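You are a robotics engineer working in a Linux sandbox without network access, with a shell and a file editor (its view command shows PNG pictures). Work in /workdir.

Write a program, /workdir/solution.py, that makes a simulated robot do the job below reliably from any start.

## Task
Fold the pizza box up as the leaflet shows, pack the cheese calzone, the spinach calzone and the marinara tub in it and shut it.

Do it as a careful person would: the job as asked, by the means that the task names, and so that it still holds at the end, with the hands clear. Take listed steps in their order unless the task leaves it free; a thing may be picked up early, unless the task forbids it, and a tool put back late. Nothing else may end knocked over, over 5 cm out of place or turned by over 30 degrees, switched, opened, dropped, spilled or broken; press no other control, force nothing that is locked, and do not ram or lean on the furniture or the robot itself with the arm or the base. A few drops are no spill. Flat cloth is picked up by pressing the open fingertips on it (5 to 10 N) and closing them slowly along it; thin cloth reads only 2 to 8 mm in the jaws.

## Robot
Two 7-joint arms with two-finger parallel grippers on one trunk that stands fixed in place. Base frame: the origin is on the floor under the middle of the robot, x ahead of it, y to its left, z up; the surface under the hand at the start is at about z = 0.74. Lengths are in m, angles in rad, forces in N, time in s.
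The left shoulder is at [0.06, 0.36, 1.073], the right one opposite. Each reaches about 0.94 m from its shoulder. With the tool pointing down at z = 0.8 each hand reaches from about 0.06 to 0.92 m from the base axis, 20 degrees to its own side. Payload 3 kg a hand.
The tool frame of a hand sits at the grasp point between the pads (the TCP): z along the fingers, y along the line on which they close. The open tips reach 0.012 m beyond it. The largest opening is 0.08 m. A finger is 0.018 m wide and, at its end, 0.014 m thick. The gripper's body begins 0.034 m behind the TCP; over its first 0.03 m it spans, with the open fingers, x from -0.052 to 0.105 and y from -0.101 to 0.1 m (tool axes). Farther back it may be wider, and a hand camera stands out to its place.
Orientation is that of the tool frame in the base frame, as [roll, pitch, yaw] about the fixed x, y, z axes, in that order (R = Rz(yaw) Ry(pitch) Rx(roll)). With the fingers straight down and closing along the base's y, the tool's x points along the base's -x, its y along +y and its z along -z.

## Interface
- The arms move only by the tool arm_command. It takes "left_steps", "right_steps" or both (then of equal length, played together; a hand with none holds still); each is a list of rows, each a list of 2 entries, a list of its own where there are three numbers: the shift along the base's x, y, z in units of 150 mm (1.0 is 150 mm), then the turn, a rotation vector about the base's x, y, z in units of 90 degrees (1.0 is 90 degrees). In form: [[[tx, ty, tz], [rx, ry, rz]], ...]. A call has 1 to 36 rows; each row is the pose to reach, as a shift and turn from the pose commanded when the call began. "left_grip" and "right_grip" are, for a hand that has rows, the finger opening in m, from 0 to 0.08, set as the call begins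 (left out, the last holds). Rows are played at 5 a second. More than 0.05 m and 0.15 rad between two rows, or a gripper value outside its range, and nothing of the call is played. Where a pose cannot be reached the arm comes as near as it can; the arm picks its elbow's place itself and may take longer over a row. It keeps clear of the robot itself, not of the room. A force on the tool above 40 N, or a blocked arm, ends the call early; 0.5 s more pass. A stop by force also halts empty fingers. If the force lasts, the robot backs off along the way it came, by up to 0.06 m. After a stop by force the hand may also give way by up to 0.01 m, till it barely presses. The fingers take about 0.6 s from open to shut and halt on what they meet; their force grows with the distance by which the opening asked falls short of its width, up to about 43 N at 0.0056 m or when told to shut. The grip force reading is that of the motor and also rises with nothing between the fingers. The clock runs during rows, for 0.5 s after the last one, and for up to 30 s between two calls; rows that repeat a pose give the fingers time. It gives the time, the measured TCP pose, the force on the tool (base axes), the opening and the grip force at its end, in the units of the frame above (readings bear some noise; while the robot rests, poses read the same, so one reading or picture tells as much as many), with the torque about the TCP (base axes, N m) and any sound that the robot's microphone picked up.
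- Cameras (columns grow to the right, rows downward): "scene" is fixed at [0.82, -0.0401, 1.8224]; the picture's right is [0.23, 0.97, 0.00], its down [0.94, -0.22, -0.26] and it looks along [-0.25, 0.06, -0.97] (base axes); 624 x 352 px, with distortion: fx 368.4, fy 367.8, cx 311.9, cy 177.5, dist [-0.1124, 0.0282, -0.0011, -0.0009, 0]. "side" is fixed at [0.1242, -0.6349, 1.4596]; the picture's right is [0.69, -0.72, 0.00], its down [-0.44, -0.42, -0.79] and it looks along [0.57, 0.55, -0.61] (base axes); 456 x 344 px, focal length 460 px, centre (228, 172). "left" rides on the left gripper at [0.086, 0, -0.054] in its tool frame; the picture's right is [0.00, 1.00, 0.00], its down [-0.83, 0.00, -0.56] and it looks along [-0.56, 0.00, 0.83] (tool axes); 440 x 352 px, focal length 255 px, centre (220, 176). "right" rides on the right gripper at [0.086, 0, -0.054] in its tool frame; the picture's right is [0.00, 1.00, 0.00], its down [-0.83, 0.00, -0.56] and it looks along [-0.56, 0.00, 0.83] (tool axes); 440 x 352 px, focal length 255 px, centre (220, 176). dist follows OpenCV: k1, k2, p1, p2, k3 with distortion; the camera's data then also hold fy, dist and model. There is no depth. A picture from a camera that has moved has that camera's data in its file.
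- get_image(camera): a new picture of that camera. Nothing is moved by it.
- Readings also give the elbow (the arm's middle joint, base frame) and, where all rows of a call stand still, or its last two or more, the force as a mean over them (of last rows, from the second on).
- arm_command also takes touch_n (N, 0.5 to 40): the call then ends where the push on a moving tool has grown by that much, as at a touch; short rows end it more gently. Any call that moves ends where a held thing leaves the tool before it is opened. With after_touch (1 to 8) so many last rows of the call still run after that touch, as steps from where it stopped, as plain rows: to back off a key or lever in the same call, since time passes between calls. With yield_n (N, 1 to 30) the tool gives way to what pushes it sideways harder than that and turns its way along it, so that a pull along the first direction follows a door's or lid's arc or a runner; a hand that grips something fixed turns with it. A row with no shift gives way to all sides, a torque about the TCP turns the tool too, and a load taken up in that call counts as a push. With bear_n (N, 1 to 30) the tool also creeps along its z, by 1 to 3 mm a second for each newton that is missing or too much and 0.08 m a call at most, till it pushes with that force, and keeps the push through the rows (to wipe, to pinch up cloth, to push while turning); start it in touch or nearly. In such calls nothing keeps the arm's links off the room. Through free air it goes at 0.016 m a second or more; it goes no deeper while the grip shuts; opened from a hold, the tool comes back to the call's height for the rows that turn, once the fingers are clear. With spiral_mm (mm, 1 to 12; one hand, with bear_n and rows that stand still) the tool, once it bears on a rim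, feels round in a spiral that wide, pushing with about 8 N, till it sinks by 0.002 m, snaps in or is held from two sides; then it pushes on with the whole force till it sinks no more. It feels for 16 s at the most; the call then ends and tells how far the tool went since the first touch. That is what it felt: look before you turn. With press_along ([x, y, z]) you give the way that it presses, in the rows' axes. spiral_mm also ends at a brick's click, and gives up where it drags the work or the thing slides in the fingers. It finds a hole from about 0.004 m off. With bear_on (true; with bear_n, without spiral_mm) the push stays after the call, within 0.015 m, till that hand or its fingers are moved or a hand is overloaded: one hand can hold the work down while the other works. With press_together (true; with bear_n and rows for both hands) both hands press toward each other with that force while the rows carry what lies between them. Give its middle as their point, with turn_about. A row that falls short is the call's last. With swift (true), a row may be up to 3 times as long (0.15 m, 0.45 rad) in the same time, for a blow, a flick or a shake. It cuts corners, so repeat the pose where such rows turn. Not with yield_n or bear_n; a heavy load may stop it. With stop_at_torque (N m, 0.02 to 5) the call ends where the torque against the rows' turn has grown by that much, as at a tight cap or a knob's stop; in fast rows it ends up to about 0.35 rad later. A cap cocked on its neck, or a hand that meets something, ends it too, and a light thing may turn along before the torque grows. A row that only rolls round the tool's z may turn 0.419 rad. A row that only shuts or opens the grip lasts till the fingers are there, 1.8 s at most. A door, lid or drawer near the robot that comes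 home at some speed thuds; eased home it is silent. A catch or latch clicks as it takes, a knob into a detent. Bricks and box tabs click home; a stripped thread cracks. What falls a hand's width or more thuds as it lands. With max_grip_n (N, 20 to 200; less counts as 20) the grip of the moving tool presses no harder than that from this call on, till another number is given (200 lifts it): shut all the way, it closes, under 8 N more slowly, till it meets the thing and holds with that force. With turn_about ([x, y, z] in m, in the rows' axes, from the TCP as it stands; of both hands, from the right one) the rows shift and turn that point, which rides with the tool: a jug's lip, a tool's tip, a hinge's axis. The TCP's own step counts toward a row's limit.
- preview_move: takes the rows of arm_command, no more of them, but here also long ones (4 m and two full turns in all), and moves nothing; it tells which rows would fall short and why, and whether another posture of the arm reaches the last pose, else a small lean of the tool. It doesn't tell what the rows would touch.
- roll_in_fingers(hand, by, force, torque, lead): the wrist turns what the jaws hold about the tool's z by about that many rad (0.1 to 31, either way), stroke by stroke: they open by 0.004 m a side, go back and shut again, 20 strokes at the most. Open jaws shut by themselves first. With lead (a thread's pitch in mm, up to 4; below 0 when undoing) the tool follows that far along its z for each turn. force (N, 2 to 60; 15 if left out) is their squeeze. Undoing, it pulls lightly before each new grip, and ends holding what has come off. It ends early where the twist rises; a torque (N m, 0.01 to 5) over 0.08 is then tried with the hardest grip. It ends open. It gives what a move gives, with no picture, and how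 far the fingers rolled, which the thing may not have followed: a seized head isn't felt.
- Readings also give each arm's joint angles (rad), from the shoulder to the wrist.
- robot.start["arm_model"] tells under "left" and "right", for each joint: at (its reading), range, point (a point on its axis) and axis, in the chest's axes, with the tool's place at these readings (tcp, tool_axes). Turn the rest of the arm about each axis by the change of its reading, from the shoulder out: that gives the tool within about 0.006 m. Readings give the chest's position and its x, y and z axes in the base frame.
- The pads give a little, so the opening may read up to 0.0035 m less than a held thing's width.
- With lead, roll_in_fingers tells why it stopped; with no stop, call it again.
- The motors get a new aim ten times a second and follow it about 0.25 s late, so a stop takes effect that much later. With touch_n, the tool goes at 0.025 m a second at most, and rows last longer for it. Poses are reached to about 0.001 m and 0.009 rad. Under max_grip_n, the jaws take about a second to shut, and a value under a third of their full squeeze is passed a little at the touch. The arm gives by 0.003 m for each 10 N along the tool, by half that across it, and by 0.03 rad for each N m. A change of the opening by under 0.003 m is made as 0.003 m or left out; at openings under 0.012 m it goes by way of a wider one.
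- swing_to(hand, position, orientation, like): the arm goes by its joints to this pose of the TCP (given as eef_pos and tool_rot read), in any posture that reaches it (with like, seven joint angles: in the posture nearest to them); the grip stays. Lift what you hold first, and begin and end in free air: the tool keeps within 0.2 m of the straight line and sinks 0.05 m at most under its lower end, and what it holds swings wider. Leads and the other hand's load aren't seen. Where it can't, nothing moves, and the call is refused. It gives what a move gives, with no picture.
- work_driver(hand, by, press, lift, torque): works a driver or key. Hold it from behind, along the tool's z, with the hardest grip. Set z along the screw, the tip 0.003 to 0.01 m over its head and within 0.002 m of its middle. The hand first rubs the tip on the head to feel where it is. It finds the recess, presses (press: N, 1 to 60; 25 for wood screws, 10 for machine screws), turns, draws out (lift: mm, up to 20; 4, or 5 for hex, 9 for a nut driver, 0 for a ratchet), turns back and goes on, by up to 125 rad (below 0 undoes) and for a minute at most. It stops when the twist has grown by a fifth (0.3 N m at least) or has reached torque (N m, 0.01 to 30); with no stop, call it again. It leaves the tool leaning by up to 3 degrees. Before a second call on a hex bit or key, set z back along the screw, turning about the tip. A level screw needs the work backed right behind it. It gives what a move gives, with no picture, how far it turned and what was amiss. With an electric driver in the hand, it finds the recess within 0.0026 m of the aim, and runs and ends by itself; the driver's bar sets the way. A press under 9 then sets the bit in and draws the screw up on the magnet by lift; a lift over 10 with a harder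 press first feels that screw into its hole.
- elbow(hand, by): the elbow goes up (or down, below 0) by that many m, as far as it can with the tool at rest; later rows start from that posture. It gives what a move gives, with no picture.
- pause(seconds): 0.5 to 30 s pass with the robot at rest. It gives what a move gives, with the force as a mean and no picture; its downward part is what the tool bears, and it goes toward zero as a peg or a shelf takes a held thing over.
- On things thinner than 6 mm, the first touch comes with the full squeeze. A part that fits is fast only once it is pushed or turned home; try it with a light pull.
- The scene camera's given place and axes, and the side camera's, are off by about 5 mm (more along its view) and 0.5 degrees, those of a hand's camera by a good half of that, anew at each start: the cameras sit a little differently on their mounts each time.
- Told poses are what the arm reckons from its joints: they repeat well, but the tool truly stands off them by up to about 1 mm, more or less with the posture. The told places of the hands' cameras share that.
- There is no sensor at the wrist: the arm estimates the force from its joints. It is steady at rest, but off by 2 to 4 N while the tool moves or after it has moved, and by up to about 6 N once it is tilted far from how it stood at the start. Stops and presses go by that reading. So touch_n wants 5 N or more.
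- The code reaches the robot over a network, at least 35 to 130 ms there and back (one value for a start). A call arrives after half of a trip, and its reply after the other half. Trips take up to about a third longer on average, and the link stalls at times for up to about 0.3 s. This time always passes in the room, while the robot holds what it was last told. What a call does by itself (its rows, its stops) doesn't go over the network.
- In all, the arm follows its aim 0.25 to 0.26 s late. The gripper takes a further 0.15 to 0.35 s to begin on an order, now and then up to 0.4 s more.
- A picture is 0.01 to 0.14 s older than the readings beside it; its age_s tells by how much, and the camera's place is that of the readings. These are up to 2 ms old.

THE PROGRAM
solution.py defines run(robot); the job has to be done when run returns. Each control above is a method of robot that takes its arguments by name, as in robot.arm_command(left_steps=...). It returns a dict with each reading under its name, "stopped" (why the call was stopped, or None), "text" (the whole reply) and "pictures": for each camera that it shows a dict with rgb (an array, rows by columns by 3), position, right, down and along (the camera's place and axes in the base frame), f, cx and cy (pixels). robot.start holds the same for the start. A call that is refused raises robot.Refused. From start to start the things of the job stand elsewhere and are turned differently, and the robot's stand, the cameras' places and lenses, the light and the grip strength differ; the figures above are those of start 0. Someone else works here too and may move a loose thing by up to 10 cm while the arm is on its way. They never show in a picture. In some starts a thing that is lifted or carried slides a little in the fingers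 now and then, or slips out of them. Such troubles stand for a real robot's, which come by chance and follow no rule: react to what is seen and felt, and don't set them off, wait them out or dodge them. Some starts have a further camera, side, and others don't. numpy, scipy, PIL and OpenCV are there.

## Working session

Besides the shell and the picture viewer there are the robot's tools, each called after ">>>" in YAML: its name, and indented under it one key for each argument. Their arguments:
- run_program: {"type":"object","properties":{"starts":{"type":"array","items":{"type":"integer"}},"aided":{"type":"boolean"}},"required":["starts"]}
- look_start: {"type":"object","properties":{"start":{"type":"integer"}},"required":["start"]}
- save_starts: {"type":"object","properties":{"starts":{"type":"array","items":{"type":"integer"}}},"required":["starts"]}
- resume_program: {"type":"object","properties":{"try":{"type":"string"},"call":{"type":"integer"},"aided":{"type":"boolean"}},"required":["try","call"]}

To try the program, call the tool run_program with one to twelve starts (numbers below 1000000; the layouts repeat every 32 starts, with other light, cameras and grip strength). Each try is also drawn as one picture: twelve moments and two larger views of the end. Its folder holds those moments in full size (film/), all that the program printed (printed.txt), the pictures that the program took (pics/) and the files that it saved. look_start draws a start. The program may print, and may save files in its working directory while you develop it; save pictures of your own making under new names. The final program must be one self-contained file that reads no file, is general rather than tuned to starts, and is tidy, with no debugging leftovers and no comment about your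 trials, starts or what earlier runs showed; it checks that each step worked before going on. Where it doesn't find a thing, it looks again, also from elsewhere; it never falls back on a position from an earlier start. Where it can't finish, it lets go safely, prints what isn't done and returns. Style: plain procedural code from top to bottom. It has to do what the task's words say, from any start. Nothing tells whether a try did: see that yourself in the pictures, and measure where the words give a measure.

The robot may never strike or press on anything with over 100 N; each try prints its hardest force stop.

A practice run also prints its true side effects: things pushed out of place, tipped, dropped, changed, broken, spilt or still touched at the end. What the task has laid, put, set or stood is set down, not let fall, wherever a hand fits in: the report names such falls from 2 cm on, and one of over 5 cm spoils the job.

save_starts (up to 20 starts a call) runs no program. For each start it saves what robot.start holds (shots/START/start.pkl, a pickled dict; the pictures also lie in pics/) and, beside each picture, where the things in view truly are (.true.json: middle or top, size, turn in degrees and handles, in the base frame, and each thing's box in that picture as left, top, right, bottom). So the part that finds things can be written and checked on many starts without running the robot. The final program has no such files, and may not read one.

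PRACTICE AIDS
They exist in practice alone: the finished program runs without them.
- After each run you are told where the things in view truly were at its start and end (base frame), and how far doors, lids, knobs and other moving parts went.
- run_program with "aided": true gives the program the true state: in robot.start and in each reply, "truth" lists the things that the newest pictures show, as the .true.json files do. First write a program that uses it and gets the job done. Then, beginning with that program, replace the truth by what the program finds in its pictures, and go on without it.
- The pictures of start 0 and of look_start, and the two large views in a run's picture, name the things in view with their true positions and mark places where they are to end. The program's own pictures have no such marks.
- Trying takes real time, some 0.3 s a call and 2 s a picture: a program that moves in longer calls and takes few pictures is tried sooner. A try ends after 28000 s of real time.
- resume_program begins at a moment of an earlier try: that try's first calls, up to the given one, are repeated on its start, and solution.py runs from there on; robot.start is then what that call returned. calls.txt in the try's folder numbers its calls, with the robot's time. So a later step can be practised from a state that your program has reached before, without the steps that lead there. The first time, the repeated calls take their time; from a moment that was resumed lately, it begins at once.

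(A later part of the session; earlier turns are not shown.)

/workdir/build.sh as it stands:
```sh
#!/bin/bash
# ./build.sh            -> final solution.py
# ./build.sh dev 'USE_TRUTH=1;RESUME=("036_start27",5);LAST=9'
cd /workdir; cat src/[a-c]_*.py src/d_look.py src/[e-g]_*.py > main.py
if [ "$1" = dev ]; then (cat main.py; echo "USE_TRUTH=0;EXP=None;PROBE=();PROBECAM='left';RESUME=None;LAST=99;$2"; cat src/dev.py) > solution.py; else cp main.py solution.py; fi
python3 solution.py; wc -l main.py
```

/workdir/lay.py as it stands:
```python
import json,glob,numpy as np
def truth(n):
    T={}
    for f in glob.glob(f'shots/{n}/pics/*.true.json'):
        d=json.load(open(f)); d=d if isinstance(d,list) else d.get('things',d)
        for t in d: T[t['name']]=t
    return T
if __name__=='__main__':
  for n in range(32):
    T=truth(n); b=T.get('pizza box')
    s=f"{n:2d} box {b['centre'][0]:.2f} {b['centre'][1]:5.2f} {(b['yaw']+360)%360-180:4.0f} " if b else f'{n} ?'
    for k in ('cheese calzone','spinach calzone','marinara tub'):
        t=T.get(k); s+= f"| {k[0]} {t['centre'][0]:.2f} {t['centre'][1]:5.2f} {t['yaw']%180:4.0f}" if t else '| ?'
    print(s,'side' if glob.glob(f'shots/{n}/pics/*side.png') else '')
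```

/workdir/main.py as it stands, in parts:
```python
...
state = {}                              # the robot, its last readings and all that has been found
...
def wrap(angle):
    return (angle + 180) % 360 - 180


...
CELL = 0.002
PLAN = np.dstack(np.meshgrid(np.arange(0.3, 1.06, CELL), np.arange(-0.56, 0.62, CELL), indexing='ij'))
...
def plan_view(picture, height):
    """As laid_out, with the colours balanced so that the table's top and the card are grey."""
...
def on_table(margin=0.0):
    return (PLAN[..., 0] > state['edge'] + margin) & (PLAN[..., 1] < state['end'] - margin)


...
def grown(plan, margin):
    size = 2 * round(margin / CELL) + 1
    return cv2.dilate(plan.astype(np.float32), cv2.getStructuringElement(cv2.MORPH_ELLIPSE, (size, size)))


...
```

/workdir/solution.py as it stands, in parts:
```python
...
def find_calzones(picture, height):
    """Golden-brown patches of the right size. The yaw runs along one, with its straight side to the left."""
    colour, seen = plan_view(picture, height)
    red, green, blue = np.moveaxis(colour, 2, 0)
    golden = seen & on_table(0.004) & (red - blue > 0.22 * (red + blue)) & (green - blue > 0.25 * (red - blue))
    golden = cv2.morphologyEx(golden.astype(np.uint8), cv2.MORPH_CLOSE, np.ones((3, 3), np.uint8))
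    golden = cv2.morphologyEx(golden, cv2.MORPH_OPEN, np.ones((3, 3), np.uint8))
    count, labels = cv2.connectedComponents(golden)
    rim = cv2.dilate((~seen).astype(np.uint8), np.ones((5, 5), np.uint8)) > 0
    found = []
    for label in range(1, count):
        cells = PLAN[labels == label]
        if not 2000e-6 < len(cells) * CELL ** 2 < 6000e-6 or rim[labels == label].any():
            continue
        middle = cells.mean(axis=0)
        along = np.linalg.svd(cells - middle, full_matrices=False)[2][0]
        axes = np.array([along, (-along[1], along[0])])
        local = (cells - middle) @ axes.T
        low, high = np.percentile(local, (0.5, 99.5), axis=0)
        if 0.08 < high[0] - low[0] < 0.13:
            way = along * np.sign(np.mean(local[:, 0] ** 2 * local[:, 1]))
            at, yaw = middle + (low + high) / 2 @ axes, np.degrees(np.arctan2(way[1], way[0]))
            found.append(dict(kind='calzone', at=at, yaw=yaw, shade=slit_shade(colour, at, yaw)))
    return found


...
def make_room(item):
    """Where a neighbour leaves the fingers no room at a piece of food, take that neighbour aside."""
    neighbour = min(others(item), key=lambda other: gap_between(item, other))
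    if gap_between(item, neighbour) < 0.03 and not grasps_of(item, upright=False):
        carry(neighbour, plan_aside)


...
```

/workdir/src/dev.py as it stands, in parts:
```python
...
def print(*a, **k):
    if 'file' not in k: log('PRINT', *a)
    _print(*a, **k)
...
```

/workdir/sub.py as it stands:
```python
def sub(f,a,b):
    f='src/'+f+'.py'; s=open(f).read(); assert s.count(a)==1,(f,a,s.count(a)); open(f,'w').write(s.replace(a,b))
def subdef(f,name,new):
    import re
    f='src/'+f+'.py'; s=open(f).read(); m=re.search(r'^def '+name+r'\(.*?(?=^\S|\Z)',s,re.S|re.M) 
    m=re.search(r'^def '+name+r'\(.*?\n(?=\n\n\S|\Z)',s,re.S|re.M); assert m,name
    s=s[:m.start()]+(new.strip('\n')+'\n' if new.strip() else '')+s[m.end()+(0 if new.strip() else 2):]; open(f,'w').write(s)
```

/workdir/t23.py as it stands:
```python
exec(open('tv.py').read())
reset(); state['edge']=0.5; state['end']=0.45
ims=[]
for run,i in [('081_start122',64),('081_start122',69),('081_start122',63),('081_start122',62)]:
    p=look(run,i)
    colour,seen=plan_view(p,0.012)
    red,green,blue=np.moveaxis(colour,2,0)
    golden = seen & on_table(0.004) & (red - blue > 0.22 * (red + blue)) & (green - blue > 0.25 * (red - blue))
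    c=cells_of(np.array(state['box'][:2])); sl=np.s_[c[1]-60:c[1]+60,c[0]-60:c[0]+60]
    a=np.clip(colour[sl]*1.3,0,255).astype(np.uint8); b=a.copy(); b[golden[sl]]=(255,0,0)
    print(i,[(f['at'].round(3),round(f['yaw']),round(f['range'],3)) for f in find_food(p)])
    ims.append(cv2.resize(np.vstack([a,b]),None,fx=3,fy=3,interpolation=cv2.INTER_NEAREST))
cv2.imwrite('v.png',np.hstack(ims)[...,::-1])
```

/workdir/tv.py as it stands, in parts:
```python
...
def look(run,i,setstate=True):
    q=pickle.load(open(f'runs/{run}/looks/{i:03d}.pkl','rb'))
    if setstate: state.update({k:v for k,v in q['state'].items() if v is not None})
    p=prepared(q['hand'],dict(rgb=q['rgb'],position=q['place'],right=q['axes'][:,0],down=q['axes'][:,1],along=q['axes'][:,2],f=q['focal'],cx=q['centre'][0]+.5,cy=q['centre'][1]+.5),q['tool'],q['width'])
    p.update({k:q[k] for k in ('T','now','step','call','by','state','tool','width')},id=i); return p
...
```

View /workdir/v.png

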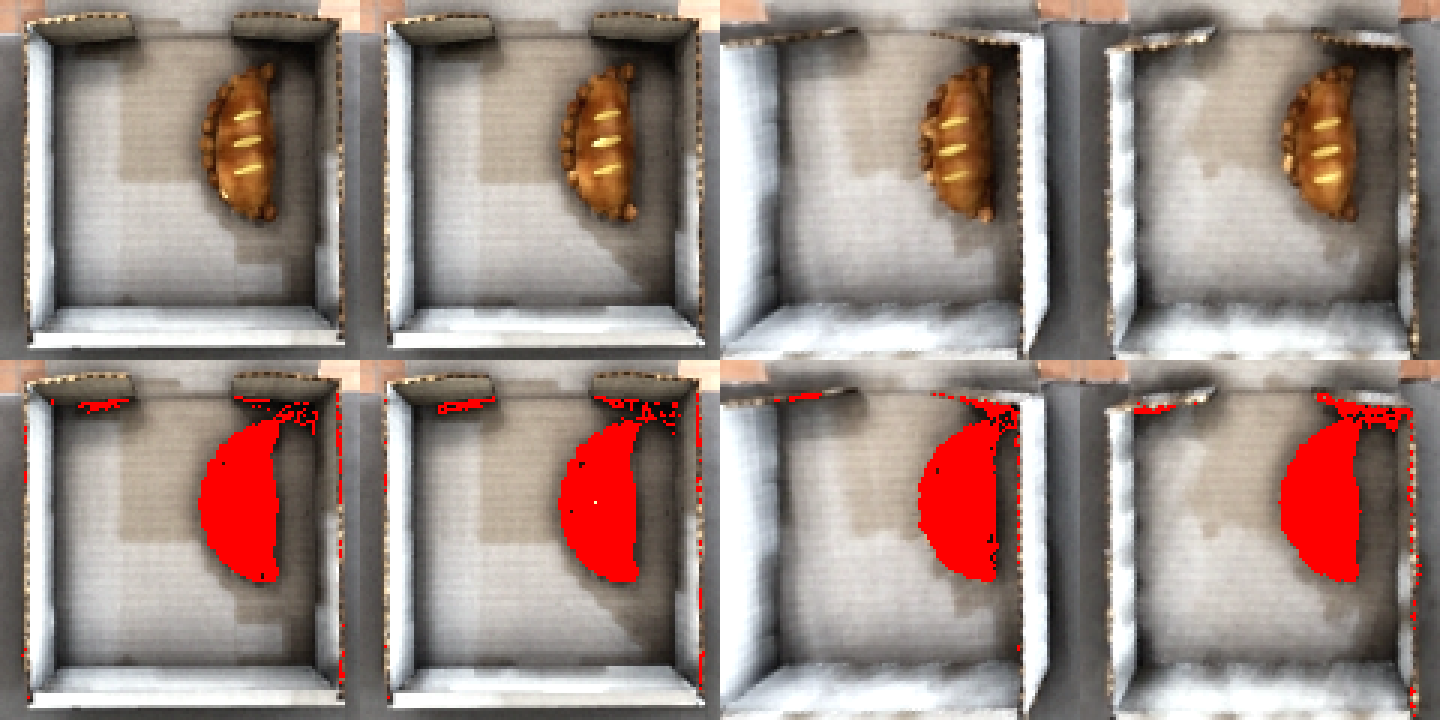

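```bash
cd /workdir && cat > t24.py <<'EOF'
exec(open('tv.py').read())
from multiprocessing import Pool
cv2.setNumThreads(1)
def detect(golden,seen):
    count, labels = cv2.connectedComponents(golden)
    rim = cv2.dilate((~seen).astype(np.uint8), np.ones((5, 5), np.uint8)) > 0
    found = []
    for label in range(1, count):
        cells = PLAN[labels == label]
        if not 2000e-6 < len(cells) * CELL ** 2 < 6000e-6 or rim[labels == label].any(): continue
        middle = cells.mean(axis=0)
        along = np.linalg.svd(cells - middle, full_matrices=False)[2][0]
        axes = np.array([along, (-along[1], along[0])])
        local = (cells - middle) @ axes.T
        low, high = np.percentile(local, (0.5, 99.5), axis=0)
        if 0.08 < high[0] - low[0] < 0.13:
            way = along * np.sign(np.mean(local[:, 0] ** 2 * local[:, 1]))
            found.append((middle + (low + high) / 2 @ axes, np.degrees(np.arctan2(way[1], way[0]))))
    return found
def morph(g,k=3):
    g = cv2.morphologyEx(g.astype(np.uint8), cv2.MORPH_CLOSE, np.ones((3, 3), np.uint8))
    return cv2.morphologyEx(g, cv2.MORPH_OPEN, np.ones((k, k), np.uint8) if k==3 else cv2.getStructuringElement(cv2.MORPH_ELLIPSE,(k,k)))
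def variants(colour,seen):
    red, green, blue = np.moveaxis(colour, 2, 0)
    golden = seen & on_table(0.004) & (red - blue > 0.22 * (red + blue)) & (green - blue > 0.25 * (red - blue))
    yield 'old',morph(golden)
    w=np.float32(red-blue)*golden
    near=grown(cv2.medianBlur(w,5),0.02)
    for f in (0.12,0.18,0.25): yield f'near{f}',morph(golden&(red-blue>f*near))
    for a in (10,15): yield f'abs{a}',morph(golden&(red-blue>a))
def one(a):
    run,i=a
    p=look(run,i)
    if p['state'].get('edge') is None or p['by'][0] not in ('hover_over',) and not any(b in ('look_at_table','find_all_food') for b in p['by']): return []
    T=[t for k,t in p['T'].items() if 'calz' in k and k in p['now']]
    if not T: return []
    colour,seen=plan_view(p,0.012); out=[]
    for name,g in variants(colour,seen):
        F=detect(g,seen)
        for t in T:
            c=np.array(t['centre'][:2]); inbox=p['step']>=11 and np.abs(c-state['box'][:2]).max()<0.09
            f=[x for x in F if np.linalg.norm(x[0]-c)<0.03]
            out.append((name,inbox,p['by'][0]=='hover_over',run,i,(np.linalg.norm(f[0][0]-c)*1000,abs(wrap(f[0][1]-t['yaw']-180))) if f else None))
        out+= [(name,'false',0,run,i,None) for x in F if min(np.linalg.norm(x[0]-t['centre'][:2]) for k,t in p['T'].items() if 'calz' in k)>0.03]
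    return out
jobs=[(d[5:],int(f[-7:-4])) for d in sorted(glob.glob('runs/06[078]*')+glob.glob('runs/079*')+glob.glob('runs/08*')) for f in sorted(glob.glob(d+'/looks/*.pkl'))]
print(len(jobs))
with Pool(2) as P: R=sum(P.map(one,jobs,8),[])
pickle.dump(R,open('t24.pkl','wb'))
for key in [(True,False),(False,False),(False,True),('false',0)]:
  print('inbox,hover',key)
  for name in dict.fromkeys(r[0] for r in R):
    r=[x for x in R if x[0]==name and x[1:3]==key]; e=np.array([x[5] for x in r if x[5]]).reshape(-1,2)
    print('  ',name.ljust(9),len(r),'found',len(e),*([ 'pos',np.percentile(e[:,0],(50,90,99,100)),'yaw',np.percentile(e[:,1],(50,90,99,100))] if len(e) else []))
EOF
export OMP_NUM_THREADS=1 OPENBLAS_NUM_THREADS=1; time timeout 500 python3 t24.py
```

```text
2304
inbox,hover (True, False)
   old       123 found 123 pos [ 5.9 14.5 17.8 19.2] yaw [ 2.7 11.3 13.8 14.3]
   near0.12  123 found 123 pos [ 3.  12.1 17.4 17.7] yaw [ 1.6  8.8 13.6 14.3]
   near0.18  123 found 123 pos [2.  3.7 7.1 7.6] yaw [0.9 2.  3.  4.2]
   near0.25  123 found 123 pos [1.7 3.3 4.4 5. ] yaw [0.5 1.5 3.4 3.9]
   abs10     123 found 123 pos [ 2.9  6.8 13.4 14.1] yaw [ 1.3  4.   7.2 10.6]
   abs15     123 found 123 pos [2.2 3.8 5.8 5.9] yaw [1.1 2.4 3.2 3.4]
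inbox,hover (False, False)
   old       433 found 261 pos [2.1 4.7 6.8 7.7] yaw [0.6 1.5 2.9 4.3]
   near0.12  433 found 261 pos [2.1 4.7 6.8 7.5] yaw [0.7 1.5 3.  4. ]
   near0.18  433 found 261 pos [2.1 4.4 6.7 7.2] yaw [0.6 1.5 3.1 3.8]
   near0.25  433 found 261 pos [2.  4.2 6.1 6.8] yaw [0.6 1.5 3.2 3.8]
   abs10     433 found 261 pos [2.1 4.7 6.8 7.6] yaw [0.6 1.5 3.1 4.3]
   abs15     433 found 261 pos [2.1 4.6 6.8 7.3] yaw [0.7 1.5 3.3 4. ]
inbox,hover (False, True)
   old       334 found 160 pos [1.5 2.4 3.1 3.9] yaw [ 0.4  1.2  1.8 10.6]
   near0.12  334 found 160 pos [1.5 2.4 3.1 3.9] yaw [ 0.4  1.1  1.8 10.3]
   near0.18  334 found 160 pos [1.4 2.4 3.1 3.9] yaw [0.4 1.2 1.8 9.6]
   near0.25  334 found 160 pos [1.3 2.4 3.2 4. ] yaw [0.4 1.1 1.4 8.9]
   abs10     334 found 160 pos [1.5 2.4 3.1 3.9] yaw [ 0.4  1.2  1.8 10.3]
   abs15     334 found 160 pos [1.5 2.4 3.1 3.9] yaw [0.4 1.2 1.8 9.7]
inbox,hover ('false', 0)
   old       0 found 0
   near0.12  0 found 0
   near0.18  0 found 0
   near0.25  0 found 0
   abs10     0 found 0
   abs15     0 found 0
real	1m5.418s
user	1m25.438s
sys	0m6.174s
```

```bash
cd /workdir && cat > p.py <<'EOF'
from sub import *
sub('c_table','''    golden = cv2.morphologyEx(golden.astype(np.uint8), cv2.MORPH_CLOSE, np.ones((3, 3), np.uint8))
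''','''    warmth = np.float32(red - blue) * golden
    golden = warmth > 0.25 * grown(cv2.medianBlur(warmth, 5), 0.02)     # leaves out the dim brown of shadows beside it
    golden = cv2.morphologyEx(golden.astype(np.uint8), cv2.MORPH_CLOSE, np.ones((3, 3), np.uint8))
''')
EOF
PYTHONPATH=. python3 p.py && ./build.sh && python3 t23.py && grep -n -i "stop\|force" runs/081_start120/log.txt | cut -c1-260 | head
cp solution.py good_082.py
```

```text
1668 main.py
64 [(array([0.6, 0. ]), 1, np.float64(0.045))]
69 [(array([0.6, 0. ]), 1, np.float64(0.046))]
63 [(array([0.6, 0. ]), 0, np.float64(0.202))]
62 [(array([0.6, 0. ]), 1, np.float64(0.141)), (array([0.7, 0.2]), 151, np.float64(0.322))]
37:[56] squeeze:928<carry:980  L(47.9 389.5 16.7) F(-0.0 -1.0 -0.1) op44.8/18.9 stopped in row 6 (left hand): the held thing left the tool; the commanded pose is now the measured one
100:[131] touch_card:1103<drag_blank:1112  R(-0.1 -45.9 15.1) F(1.9 -0.2 2.9) op70.0/0.1 stopped in row 9 (right hand): the force on the tool changed by as much as was asked; the commanded pose now lies on the row's lin
103:[134] shift_box:1095<drag_blank:1114  R(9.2 -55.1 15.1) F(2.2 0.9 1.0) op70.0/0.0 stopped in row 12 (right hand): the force on the tool passed its limit at 40 N (the readings are from after the stop); the command
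112:[146] touch_card:1103<drag_blank:1112  R(0.1 -44.2 14.9) F(-0.6 1.5 2.1) op70.0/0.1 stopped in row 9 (right hand): the force on the tool changed by as much as was asked; the commanded pose now lies on the row's lin
124:[161] touch_card:1103<drag_blank:1112  R(-0.0 -44.8 15.0) F(0.6 2.5 1.4) op70.0/0.2 stopped in row 9 (right hand): the force on the tool changed by as much as was asked; the commanded pose now lies on the row's lin
135:[175] touch_card:1103<drag_blank:1112  R(0.5 -45.0 15.1) F(0.5 1.4 3.4) op70.0/0.1 stopped in row 8 (right hand): the force on the tool changed by as much as was asked; the commanded pose now lies on the row's lin
242:[305] touch_card:1103<fold_ears:1289  R(20.0 -289.0 17.9) F(-0.7 2.1 0.8) op69.7/0.0 stopped in row 7 (right hand): the force on the tool changed by as much as was asked; the commanded pose now lies on the row's lin
275:[345] touch_card:1103<raise_front_wall:1308  R(-0.6 -45.3 16.7) F(-1.6 1.0 2.2) op69.7/0.1 stopped in row 7 (right hand): the force on the tool changed by as much as was asked; the commanded pose now lies on the row's lin
366:[447] raise_lid:1425<fold_and_look:1581  L(-0.5 -86.0 19.6) F(1.9 -0.8 -0.4) op79.7/0.0 stopped in row 1 (left hand): the force on the tool changed by as much as was asked; the commanded pose now lies on the row's line
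509:[634] squeeze:928<carry:980  L(-289.1 210.5 23.8) F(0.5 -0.6 -0.9) op52.0/20.7 stopped in row 6 (left hand): the held thing left the tool; the commanded pose is now the measured one
```

```bash
cd /workdir && sed -n 28,44p runs/081_start120/log.txt | cut -c1-200; sed -n 96,112p runs/081_start120/log.txt | cut -c1-200; sed -n 1,130p src/f_fold.py
```

```text
[44] squeeze:928<carry:980  L(47.9 389.5 16.7) F(0.2 -0.7 -0.1) op46.1/0.8
[46] squeeze:926<carry:980  L(47.9 389.5 16.7) F(0.1 -0.8 -0.1) op54.2/0.1
[47] squeeze:927<carry:980  L(47.9 389.5 16.7) F(0.1 -0.8 -0.1) op49.1/0.1
[48] squeeze:928<carry:980  L(47.9 389.6 16.7) F(0.2 -0.7 -0.1) op46.3/0.1
[50] squeeze:926<carry:980  L(47.9 389.5 16.7) F(0.1 -0.8 -0.1) op54.2/0.0
[51] squeeze:927<carry:980  L(47.9 389.5 16.7) F(0.1 -0.8 -0.1) op49.1/0.1
[52] squeeze:928<carry:980  L(47.9 389.6 16.7) F(0.1 -0.7 -0.1) op46.1/2.2
[54] squeeze:926<carry:980  L(47.9 389.6 16.8) F(0.1 -0.8 -0.1) op54.0/0.1
[55] squeeze:927<carry:980  L(47.9 389.6 16.8) F(0.2 -0.8 -0.1) op49.0/0.2
[56] squeeze:928<carry:980  L(47.9 389.5 16.7) F(-0.0 -1.0 -0.1) op44.8/18.9 stopped in row 6 (left hand): the held thing left the tool; the commanded pose is now the measured one
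[58] bring:964<carry:983  L(48.0 391.0 24.1) F(-0.3 -1.3 -3.0) op44.8/19.1
[59] bring:964<carry:983  L(47.9 390.7 54.3) F(1.8 -2.6 -1.4) op44.8/19.1
[60] bring:964<carry:983  L(56.5 451.6 54.4) F(-0.6 -0.7 -2.2) op44.8/19.2
[61] bring:964<carry:983  L(65.4 513.2 54.6) F(0.9 -1.6 -1.5) op44.8/18.8
[62] bring:964<carry:983  L(74.8 574.7 54.7) F(0.9 -1.5 0.0) op44.8/19.6
[63] bring:964<carry:985  L(75.3 574.6 16.9) F(1.3 0.0 -0.7) op44.8/19.8
[64] carry:989<clear_work_place:1003  L(75.2 574.6 16.9) F(0.8 0.1 -1.4) op50.9/0.1
==== STEP 2 call 127 t=208.2 cpu=30: fold up the right side 
[128] travel:271<park:285 SW L(-122.9 819.8 310.2) F(0.7 -1.2 -1.0) op79.7/0.1
[129] travel:271<touch_card:1101 SW R(-0.4 -44.4 199.7) F(-1.1 0.3 1.4) op79.9/0.1
[130] touch_card:1102<drag_blank:1112  R(0.9 -46.3 28.0) F(-0.8 2.9 1.2) op70.0/0.2
[131] touch_card:1103<drag_blank:1112  R(-0.1 -45.9 15.1) F(1.9 -0.2 2.9) op70.0/0.1 stopped in row 9 (right hand): the force on the tool changed by as much as was asked; the commanded pose now lies o
[132] drag_blank:1113<fold_right_side:1232  R(0.1 -45.8 14.9) F(-2.9 0.3 13.8) op70.0/0.0
[133] shift_box:1095<drag_blank:1114  R(24.7 -79.0 14.8) F(5.3 -2.5 11.1) op70.0/0.0
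[134] shift_box:1095<drag_blank:1114  R(9.2 -55.1 15.1) F(2.2 0.9 1.0) op70.0/0.0 stopped in row 12 (right hand): the force on the tool passed its limit at 40 N (the readings are from after the stop);
[135] lift_off:254<drag_blank:1115  R(9.3 -55.5 74.5) F(1.0 1.0 -1.2) op70.0/0.1
[136] travel:267<view:341  R(9.5 -55.1 180.7) F(1.5 0.3 -0.3) op70.0/0.1
[137] travel:271<view:341 SW R(-44.7 5.8 275.4) F(0.8 -0.9 0.6) op70.0/0.1
[138] view:343<locate_box:705  R(-44.6 6.2 275.5) F(0.0 -0.7 0.5) op79.9/0.1
[141] travel:271<view:341 SW R(-12.9 -24.2 278.4) F(-0.3 1.8 0.6) op79.9/0.0
FIT [14, 15] share 0.95 at (607.7 -256.3 9.1) err (-2.5 1.4 0.1) {} TRUE {}
[144] travel:271<touch_card:1101 SW R(-0.1 -45.4 199.7) F(-1.5 1.0 0.6) op79.9/0.1
[145] touch_card:1102<drag_blank:1112  R(0.4 -44.3 26.9) F(-0.7 1.5 -0.2) op70.0/0.1
[146] touch_card:1103<drag_blank:1112  R(0.1 -44.2 14.9) F(-0.6 1.5 2.1) op70.0/0.1 stopped in row 9 (right hand): the force on the tool changed by as much as was asked; the commanded pose now lies on

# ---------------------------------------------------------------- shifting the box

def fork_spot():
    """The Y at which the flat right side is taken: toward the end of it that lies nearer to the robot."""
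    return 40 if state['box'][2] > -8 else -60


def edge_place():
    """Where the flat blank, turned as it lies, has its right side over the table's edge so that a finger gets under it."""
    hinge = box_point((-91.5, fork_spot(), 0))
    return state['box'][0] + state['edge'] - 0.018 - hinge[0], -0.15, state['box'][2]


def stretch():
    """From 0 for a table that stands near to 1 for one so far off that the arms can only just reach round the box."""
    return np.clip((state['edge'] - 0.505) / 0.045, 0, 1)


def fold_place():
    """Where the tray is folded: square to the table's edge, with a corner of the front wall over it."""
    return state['edge'] + 0.05 - 0.01 * stretch(), -0.15 - 0.03 * stretch(), 0


def lid_place():
    """Where the lid is raised: its flap hangs over the table's edge."""
    return state['edge'] + 0.07, -0.09, -20


def packing_place():
    """Where the box is packed and shut: its lid lies toward the robot, between the two hands."""
    return max(state['edge'] + 0.10, 0.60), 0, -90


def is_tray():
    return state['folds']['inner wall'] > 70


def box_path(goal):
    """Places of the box from where it is to the goal."""
    change = np.subtract(goal, state['box'])
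    change[2] = wrap(change[2])
    longest = max(np.linalg.norm(change[:2]) / 0.02, abs(change[2]) / 5, 1)
    return [tuple(state['box'] + part * change) for part in np.r_[0, sweep(0, 1, 1 / longest)]]


def lies_at(goal, slack):
    """Whether the box is at the goal; slack (mm) is allowed toward the robot and, threefold, sideways."""
    x, y, yaw = np.subtract(goal, state['box'])
    return abs(x) * 1000 < slack and abs(y) * 1000 < 3 * slack and abs(wrap(yaw)) < slack / 2


def shift_box(hand, goal, **options):
    """Move the hand so that the box, which it holds, comes to the goal; from here on the box counts as being there."""
    (place, axes), back = aim(hand), yawed(-state['box'][2])
    point, poses = back @ (place - box_point((0, 0, 0))) * 1000, []
    for state['box'] in box_path(goal):
        poses.append(on_box(point, back @ axes))
    move(hand, *poses, **options)


def touch_card(x, y, axes):
    """Set the open fingertips of the right hand on card that lies flat on the table."""
    park('left')
    travel('right', on_box((x, y, 200), axes))
    move('right', on_box((x, y, 90), axes), on_box((x, y, 27), axes), width=70)
    if not move('right', on_box((x, y, 6), axes), touch_n=6, step=0.002) or aim('right')[0][2] > TABLE_Z + 0.022:
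        raise Setback('the flat card was not felt')


def drag_blank():
    """Drag the flat blank to the table's edge under the right fingertips, which slip on it in part."""
    for _ in range(12):
        if lies_at(edge_place(), 11):
            return
        touch_card(0, -45, DOWN)
        move('right', *[aim('right')] * 4, bear_n=12)
        shift_box('right', box_path(edge_place())[:8][-1], step=0.003, bear_n=12, may_stop=True)
        lift_off('right', 60)
        locate_box('right')
    raise Setback("the blank does not come to the table's edge")


def slide_blank(slack):
    """Hold the blank by its raised right side and slide it till it lies at the place for folding."""
    for _ in range(4):
        if lies_at(fold_place(), slack):
            return
        park('right')
        take_side('left', 0)
        shift_box('left', fold_place(), step=0.015, twist=0.06)
        let_go('left', 40)
        locate_box('left')
    raise Setback('the blank does not come to its place')


def press_tabs(x):
    """Press the rolled front wall down with the palm of the left hand, which straddles it."""
    grip('left', 16)
    move('left', on_box((x, 93.2, 25), DOWN), step=0.004)
    move('left', *[aim('left')] * 8, bear_n=30, may_stop=True)
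    lift_off('left', 24)


def slide_tray(goal, slack):
    """Hold the tray by its front wall, beside the tub's place, and slide it till it lies at the goal."""
    x = -50
    for _ in range(3):
        if lies_at(goal, slack):
            return
        park('right')
        travel('left', on_box((x, 93.2, 200), DOWN))
        move('left', on_box((x, 93.2, 80), DOWN), width=50)
        approach('left', on_box((x, 93.2, 34), DOWN))
        pinch('left', 'front wall', 9)
        move('left', on_box((x, 93.2, 35), DOWN))
        shift_box('left', goal, step=0.015, twist=0.08)
        still_pinched('left', 'front wall', 9)
        press_tabs(x)
        let_go('left')
        locate_box('left')
    raise Setback('the tray does not come to its place')


# ---------------------------------------------------------------- folding the tray

def approach(hand, pose):
    """Go the last bit to a pose, and give up at a touch."""
    if move(hand, pose, touch_n=10):
        if np.linalg.norm(aim(hand)[0] - pose[0]) > 0.004:
```

```bash
cd /workdir; for d in runs/079* runs/08*; do echo -n "$d: "; awk '/squeeze:/{last=$0; n++} /bring:/{if(last){match(last,/op[0-9.]+\/[0-9.]+/); printf "%s(%d) ", substr(last,RSTART+2,RLENGTH-2), n/3; last=""; n=0}}' $d/log.txt; echo; done
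```

```text
runs/079_start108: 52.7/17.9(1) 42.5/18.4(11) 45.7/4.5(8) 44.7/3.9(4) 52.2/22.0(1) 
runs/079_start112: 44.6/5.2(4) 45.5/8.5(5) 44.6/32.8(5) 44.2/4.9(3) 52.8/18.2(1) 
runs/079_start113: 44.5/4.5(4) 46.0/3.1(3) 44.5/3.9(3) 52.6/16.5(1) 
runs/079_start114: 45.8/3.4(4) 44.2/5.3(4) 44.5/32.5(4) 52.8/17.4(1) 
runs/079_start115: 52.8/18.0(1) 45.2/9.4(3) 44.4/5.3(3) 52.5/18.2(1) 
runs/079_start116: 44.8/20.8(3) 52.2/21.9(1) 44.8/21.4(4) 44.7/4.1(3) 51.9/22.1(1) 
runs/080_start117: 45.1/1.8(4) 45.8/2.5(3) 52.6/17.5(1) 45.8/2.7(4) 44.4/4.7(3) 52.6/17.9(1) 
runs/080_start118: 52.6/18.2(1) 45.6/7.6(2) 44.5/4.3(20) 52.6/18.4(1) 
runs/080_start119: 44.4/4.1(3) 46.2/3.2(3) 45.8/2.5(5) 44.4/4.5(5) 52.1/28.6(1) 
runs/080_start17: 44.6/3.9(4) 45.9/2.3(3) 45.9/2.2(4) 44.6/3.9(3) 52.8/17.7(1) 
runs/080_start25: 45.9/2.6(3) 44.5/4.8(4) 52.4/17.5(1) 44.2/5.0(5) 45.9/2.9(3) 52.0/35.1(1) 
runs/080_start30: 45.7/2.7(19) 42.8/4.6(5) 45.4/9.4(4) 42.5/5.1(7) 52.9/17.5(1) 
runs/081_start120: 44.8/18.9(4) 52.9/2.3(1) 42.7/15.7(5) 46.1/1.8(3) 42.7/16.1(6) 52.0/20.7(1) 
runs/081_start122: 52.8/17.4(1) 47.6/8.9(1) 45.6/3.3(4) 
runs/081_start123: 44.8/24.5(4) 44.5/4.1(5) 52.6/15.8(1) 44.8/23.8(3) 44.5/4.5(3) 52.6/16.0(1) 
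runs/081_start124: 44.4/5.6(4) 51.9/36.5(1) 45.3/8.4(3) 45.0/2.4(4) 51.9/36.5(1) 
```

```bash
cd /workdir && for r in 080_start30 080_start118 079_start108; do echo $r; grep -c "1.8:" runs/$r/solution.py; grep "squeeze:\|PRINT" runs/$r/log.txt | awk '/PRINT/{print; n=0; next} {n++; if(n%3==0){match($0,/op[0-9.]+\/[0-9.]+/); printf "%s ", substr($0,RSTART+2,RLENGTH-2)}}'; echo; done
```

```text
080_start30
1
51.5/0.1 51.5/0.1 50.4/0.0 50.4/0.0 49.7/0.0 49.7/0.1 48.6/0.1 48.6/0.0 47.5/0.1 47.5/0.0 46.4/0.0 46.4/0.0 45.4/0.0 44.6/0.0 44.6/0.0 43.6/0.1 PRINT Setback: the tub is not in the fingers
46.1/0.6 46.1/0.1 45.7/2.7 46.4/0.0 45.4/0.1 45.4/0.1 44.6/0.6 42.8/4.6 46.4/0.1 46.1/1.3 46.1/0.6 45.4/9.4 46.1/0.1 46.1/0.1 45.0/0.0 45.0/0.1 44.3/0.1 43.6/2.0 42.5/5.1 52.9/17.5 PRINT The box is folded, packed and shut.

080_start118
1
52.6/18.2 46.2/0.7 45.6/7.6 46.4/0.1 45.4/0.0 45.4/0.0 44.5/0.0 44.5/0.0 43.4/0.0 43.4/0.1 42.4/0.0 42.4/0.0 41.4/0.1 41.4/0.1 40.3/0.0 40.3/0.1 39.4/0.1 39.4/0.0 38.4/0.0 PRINT Setback: the calzone is not in the fingers
46.1/0.6 46.1/0.2 45.4/1.5 44.5/4.3 52.6/18.4 PRINT The box is folded, packed and shut.

079_start108
0
52.7/17.9 46.7/0.1 46.0/0.2 45.5/0.8 45.2/0.8 45.0/2.3 45.0/2.2 45.0/3.0 45.0/2.7 45.0/2.3 45.0/2.1 42.5/18.4 46.0/0.6 46.0/0.0 46.0/1.6 45.7/2.2 45.7/2.2 45.7/2.1 45.7/3.1 45.7/4.5 46.2/0.1 46.2/0.0 45.7/1.2 44.7/3.9 52.2/22.0 PRINT The box is folded, packed and shut.
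```

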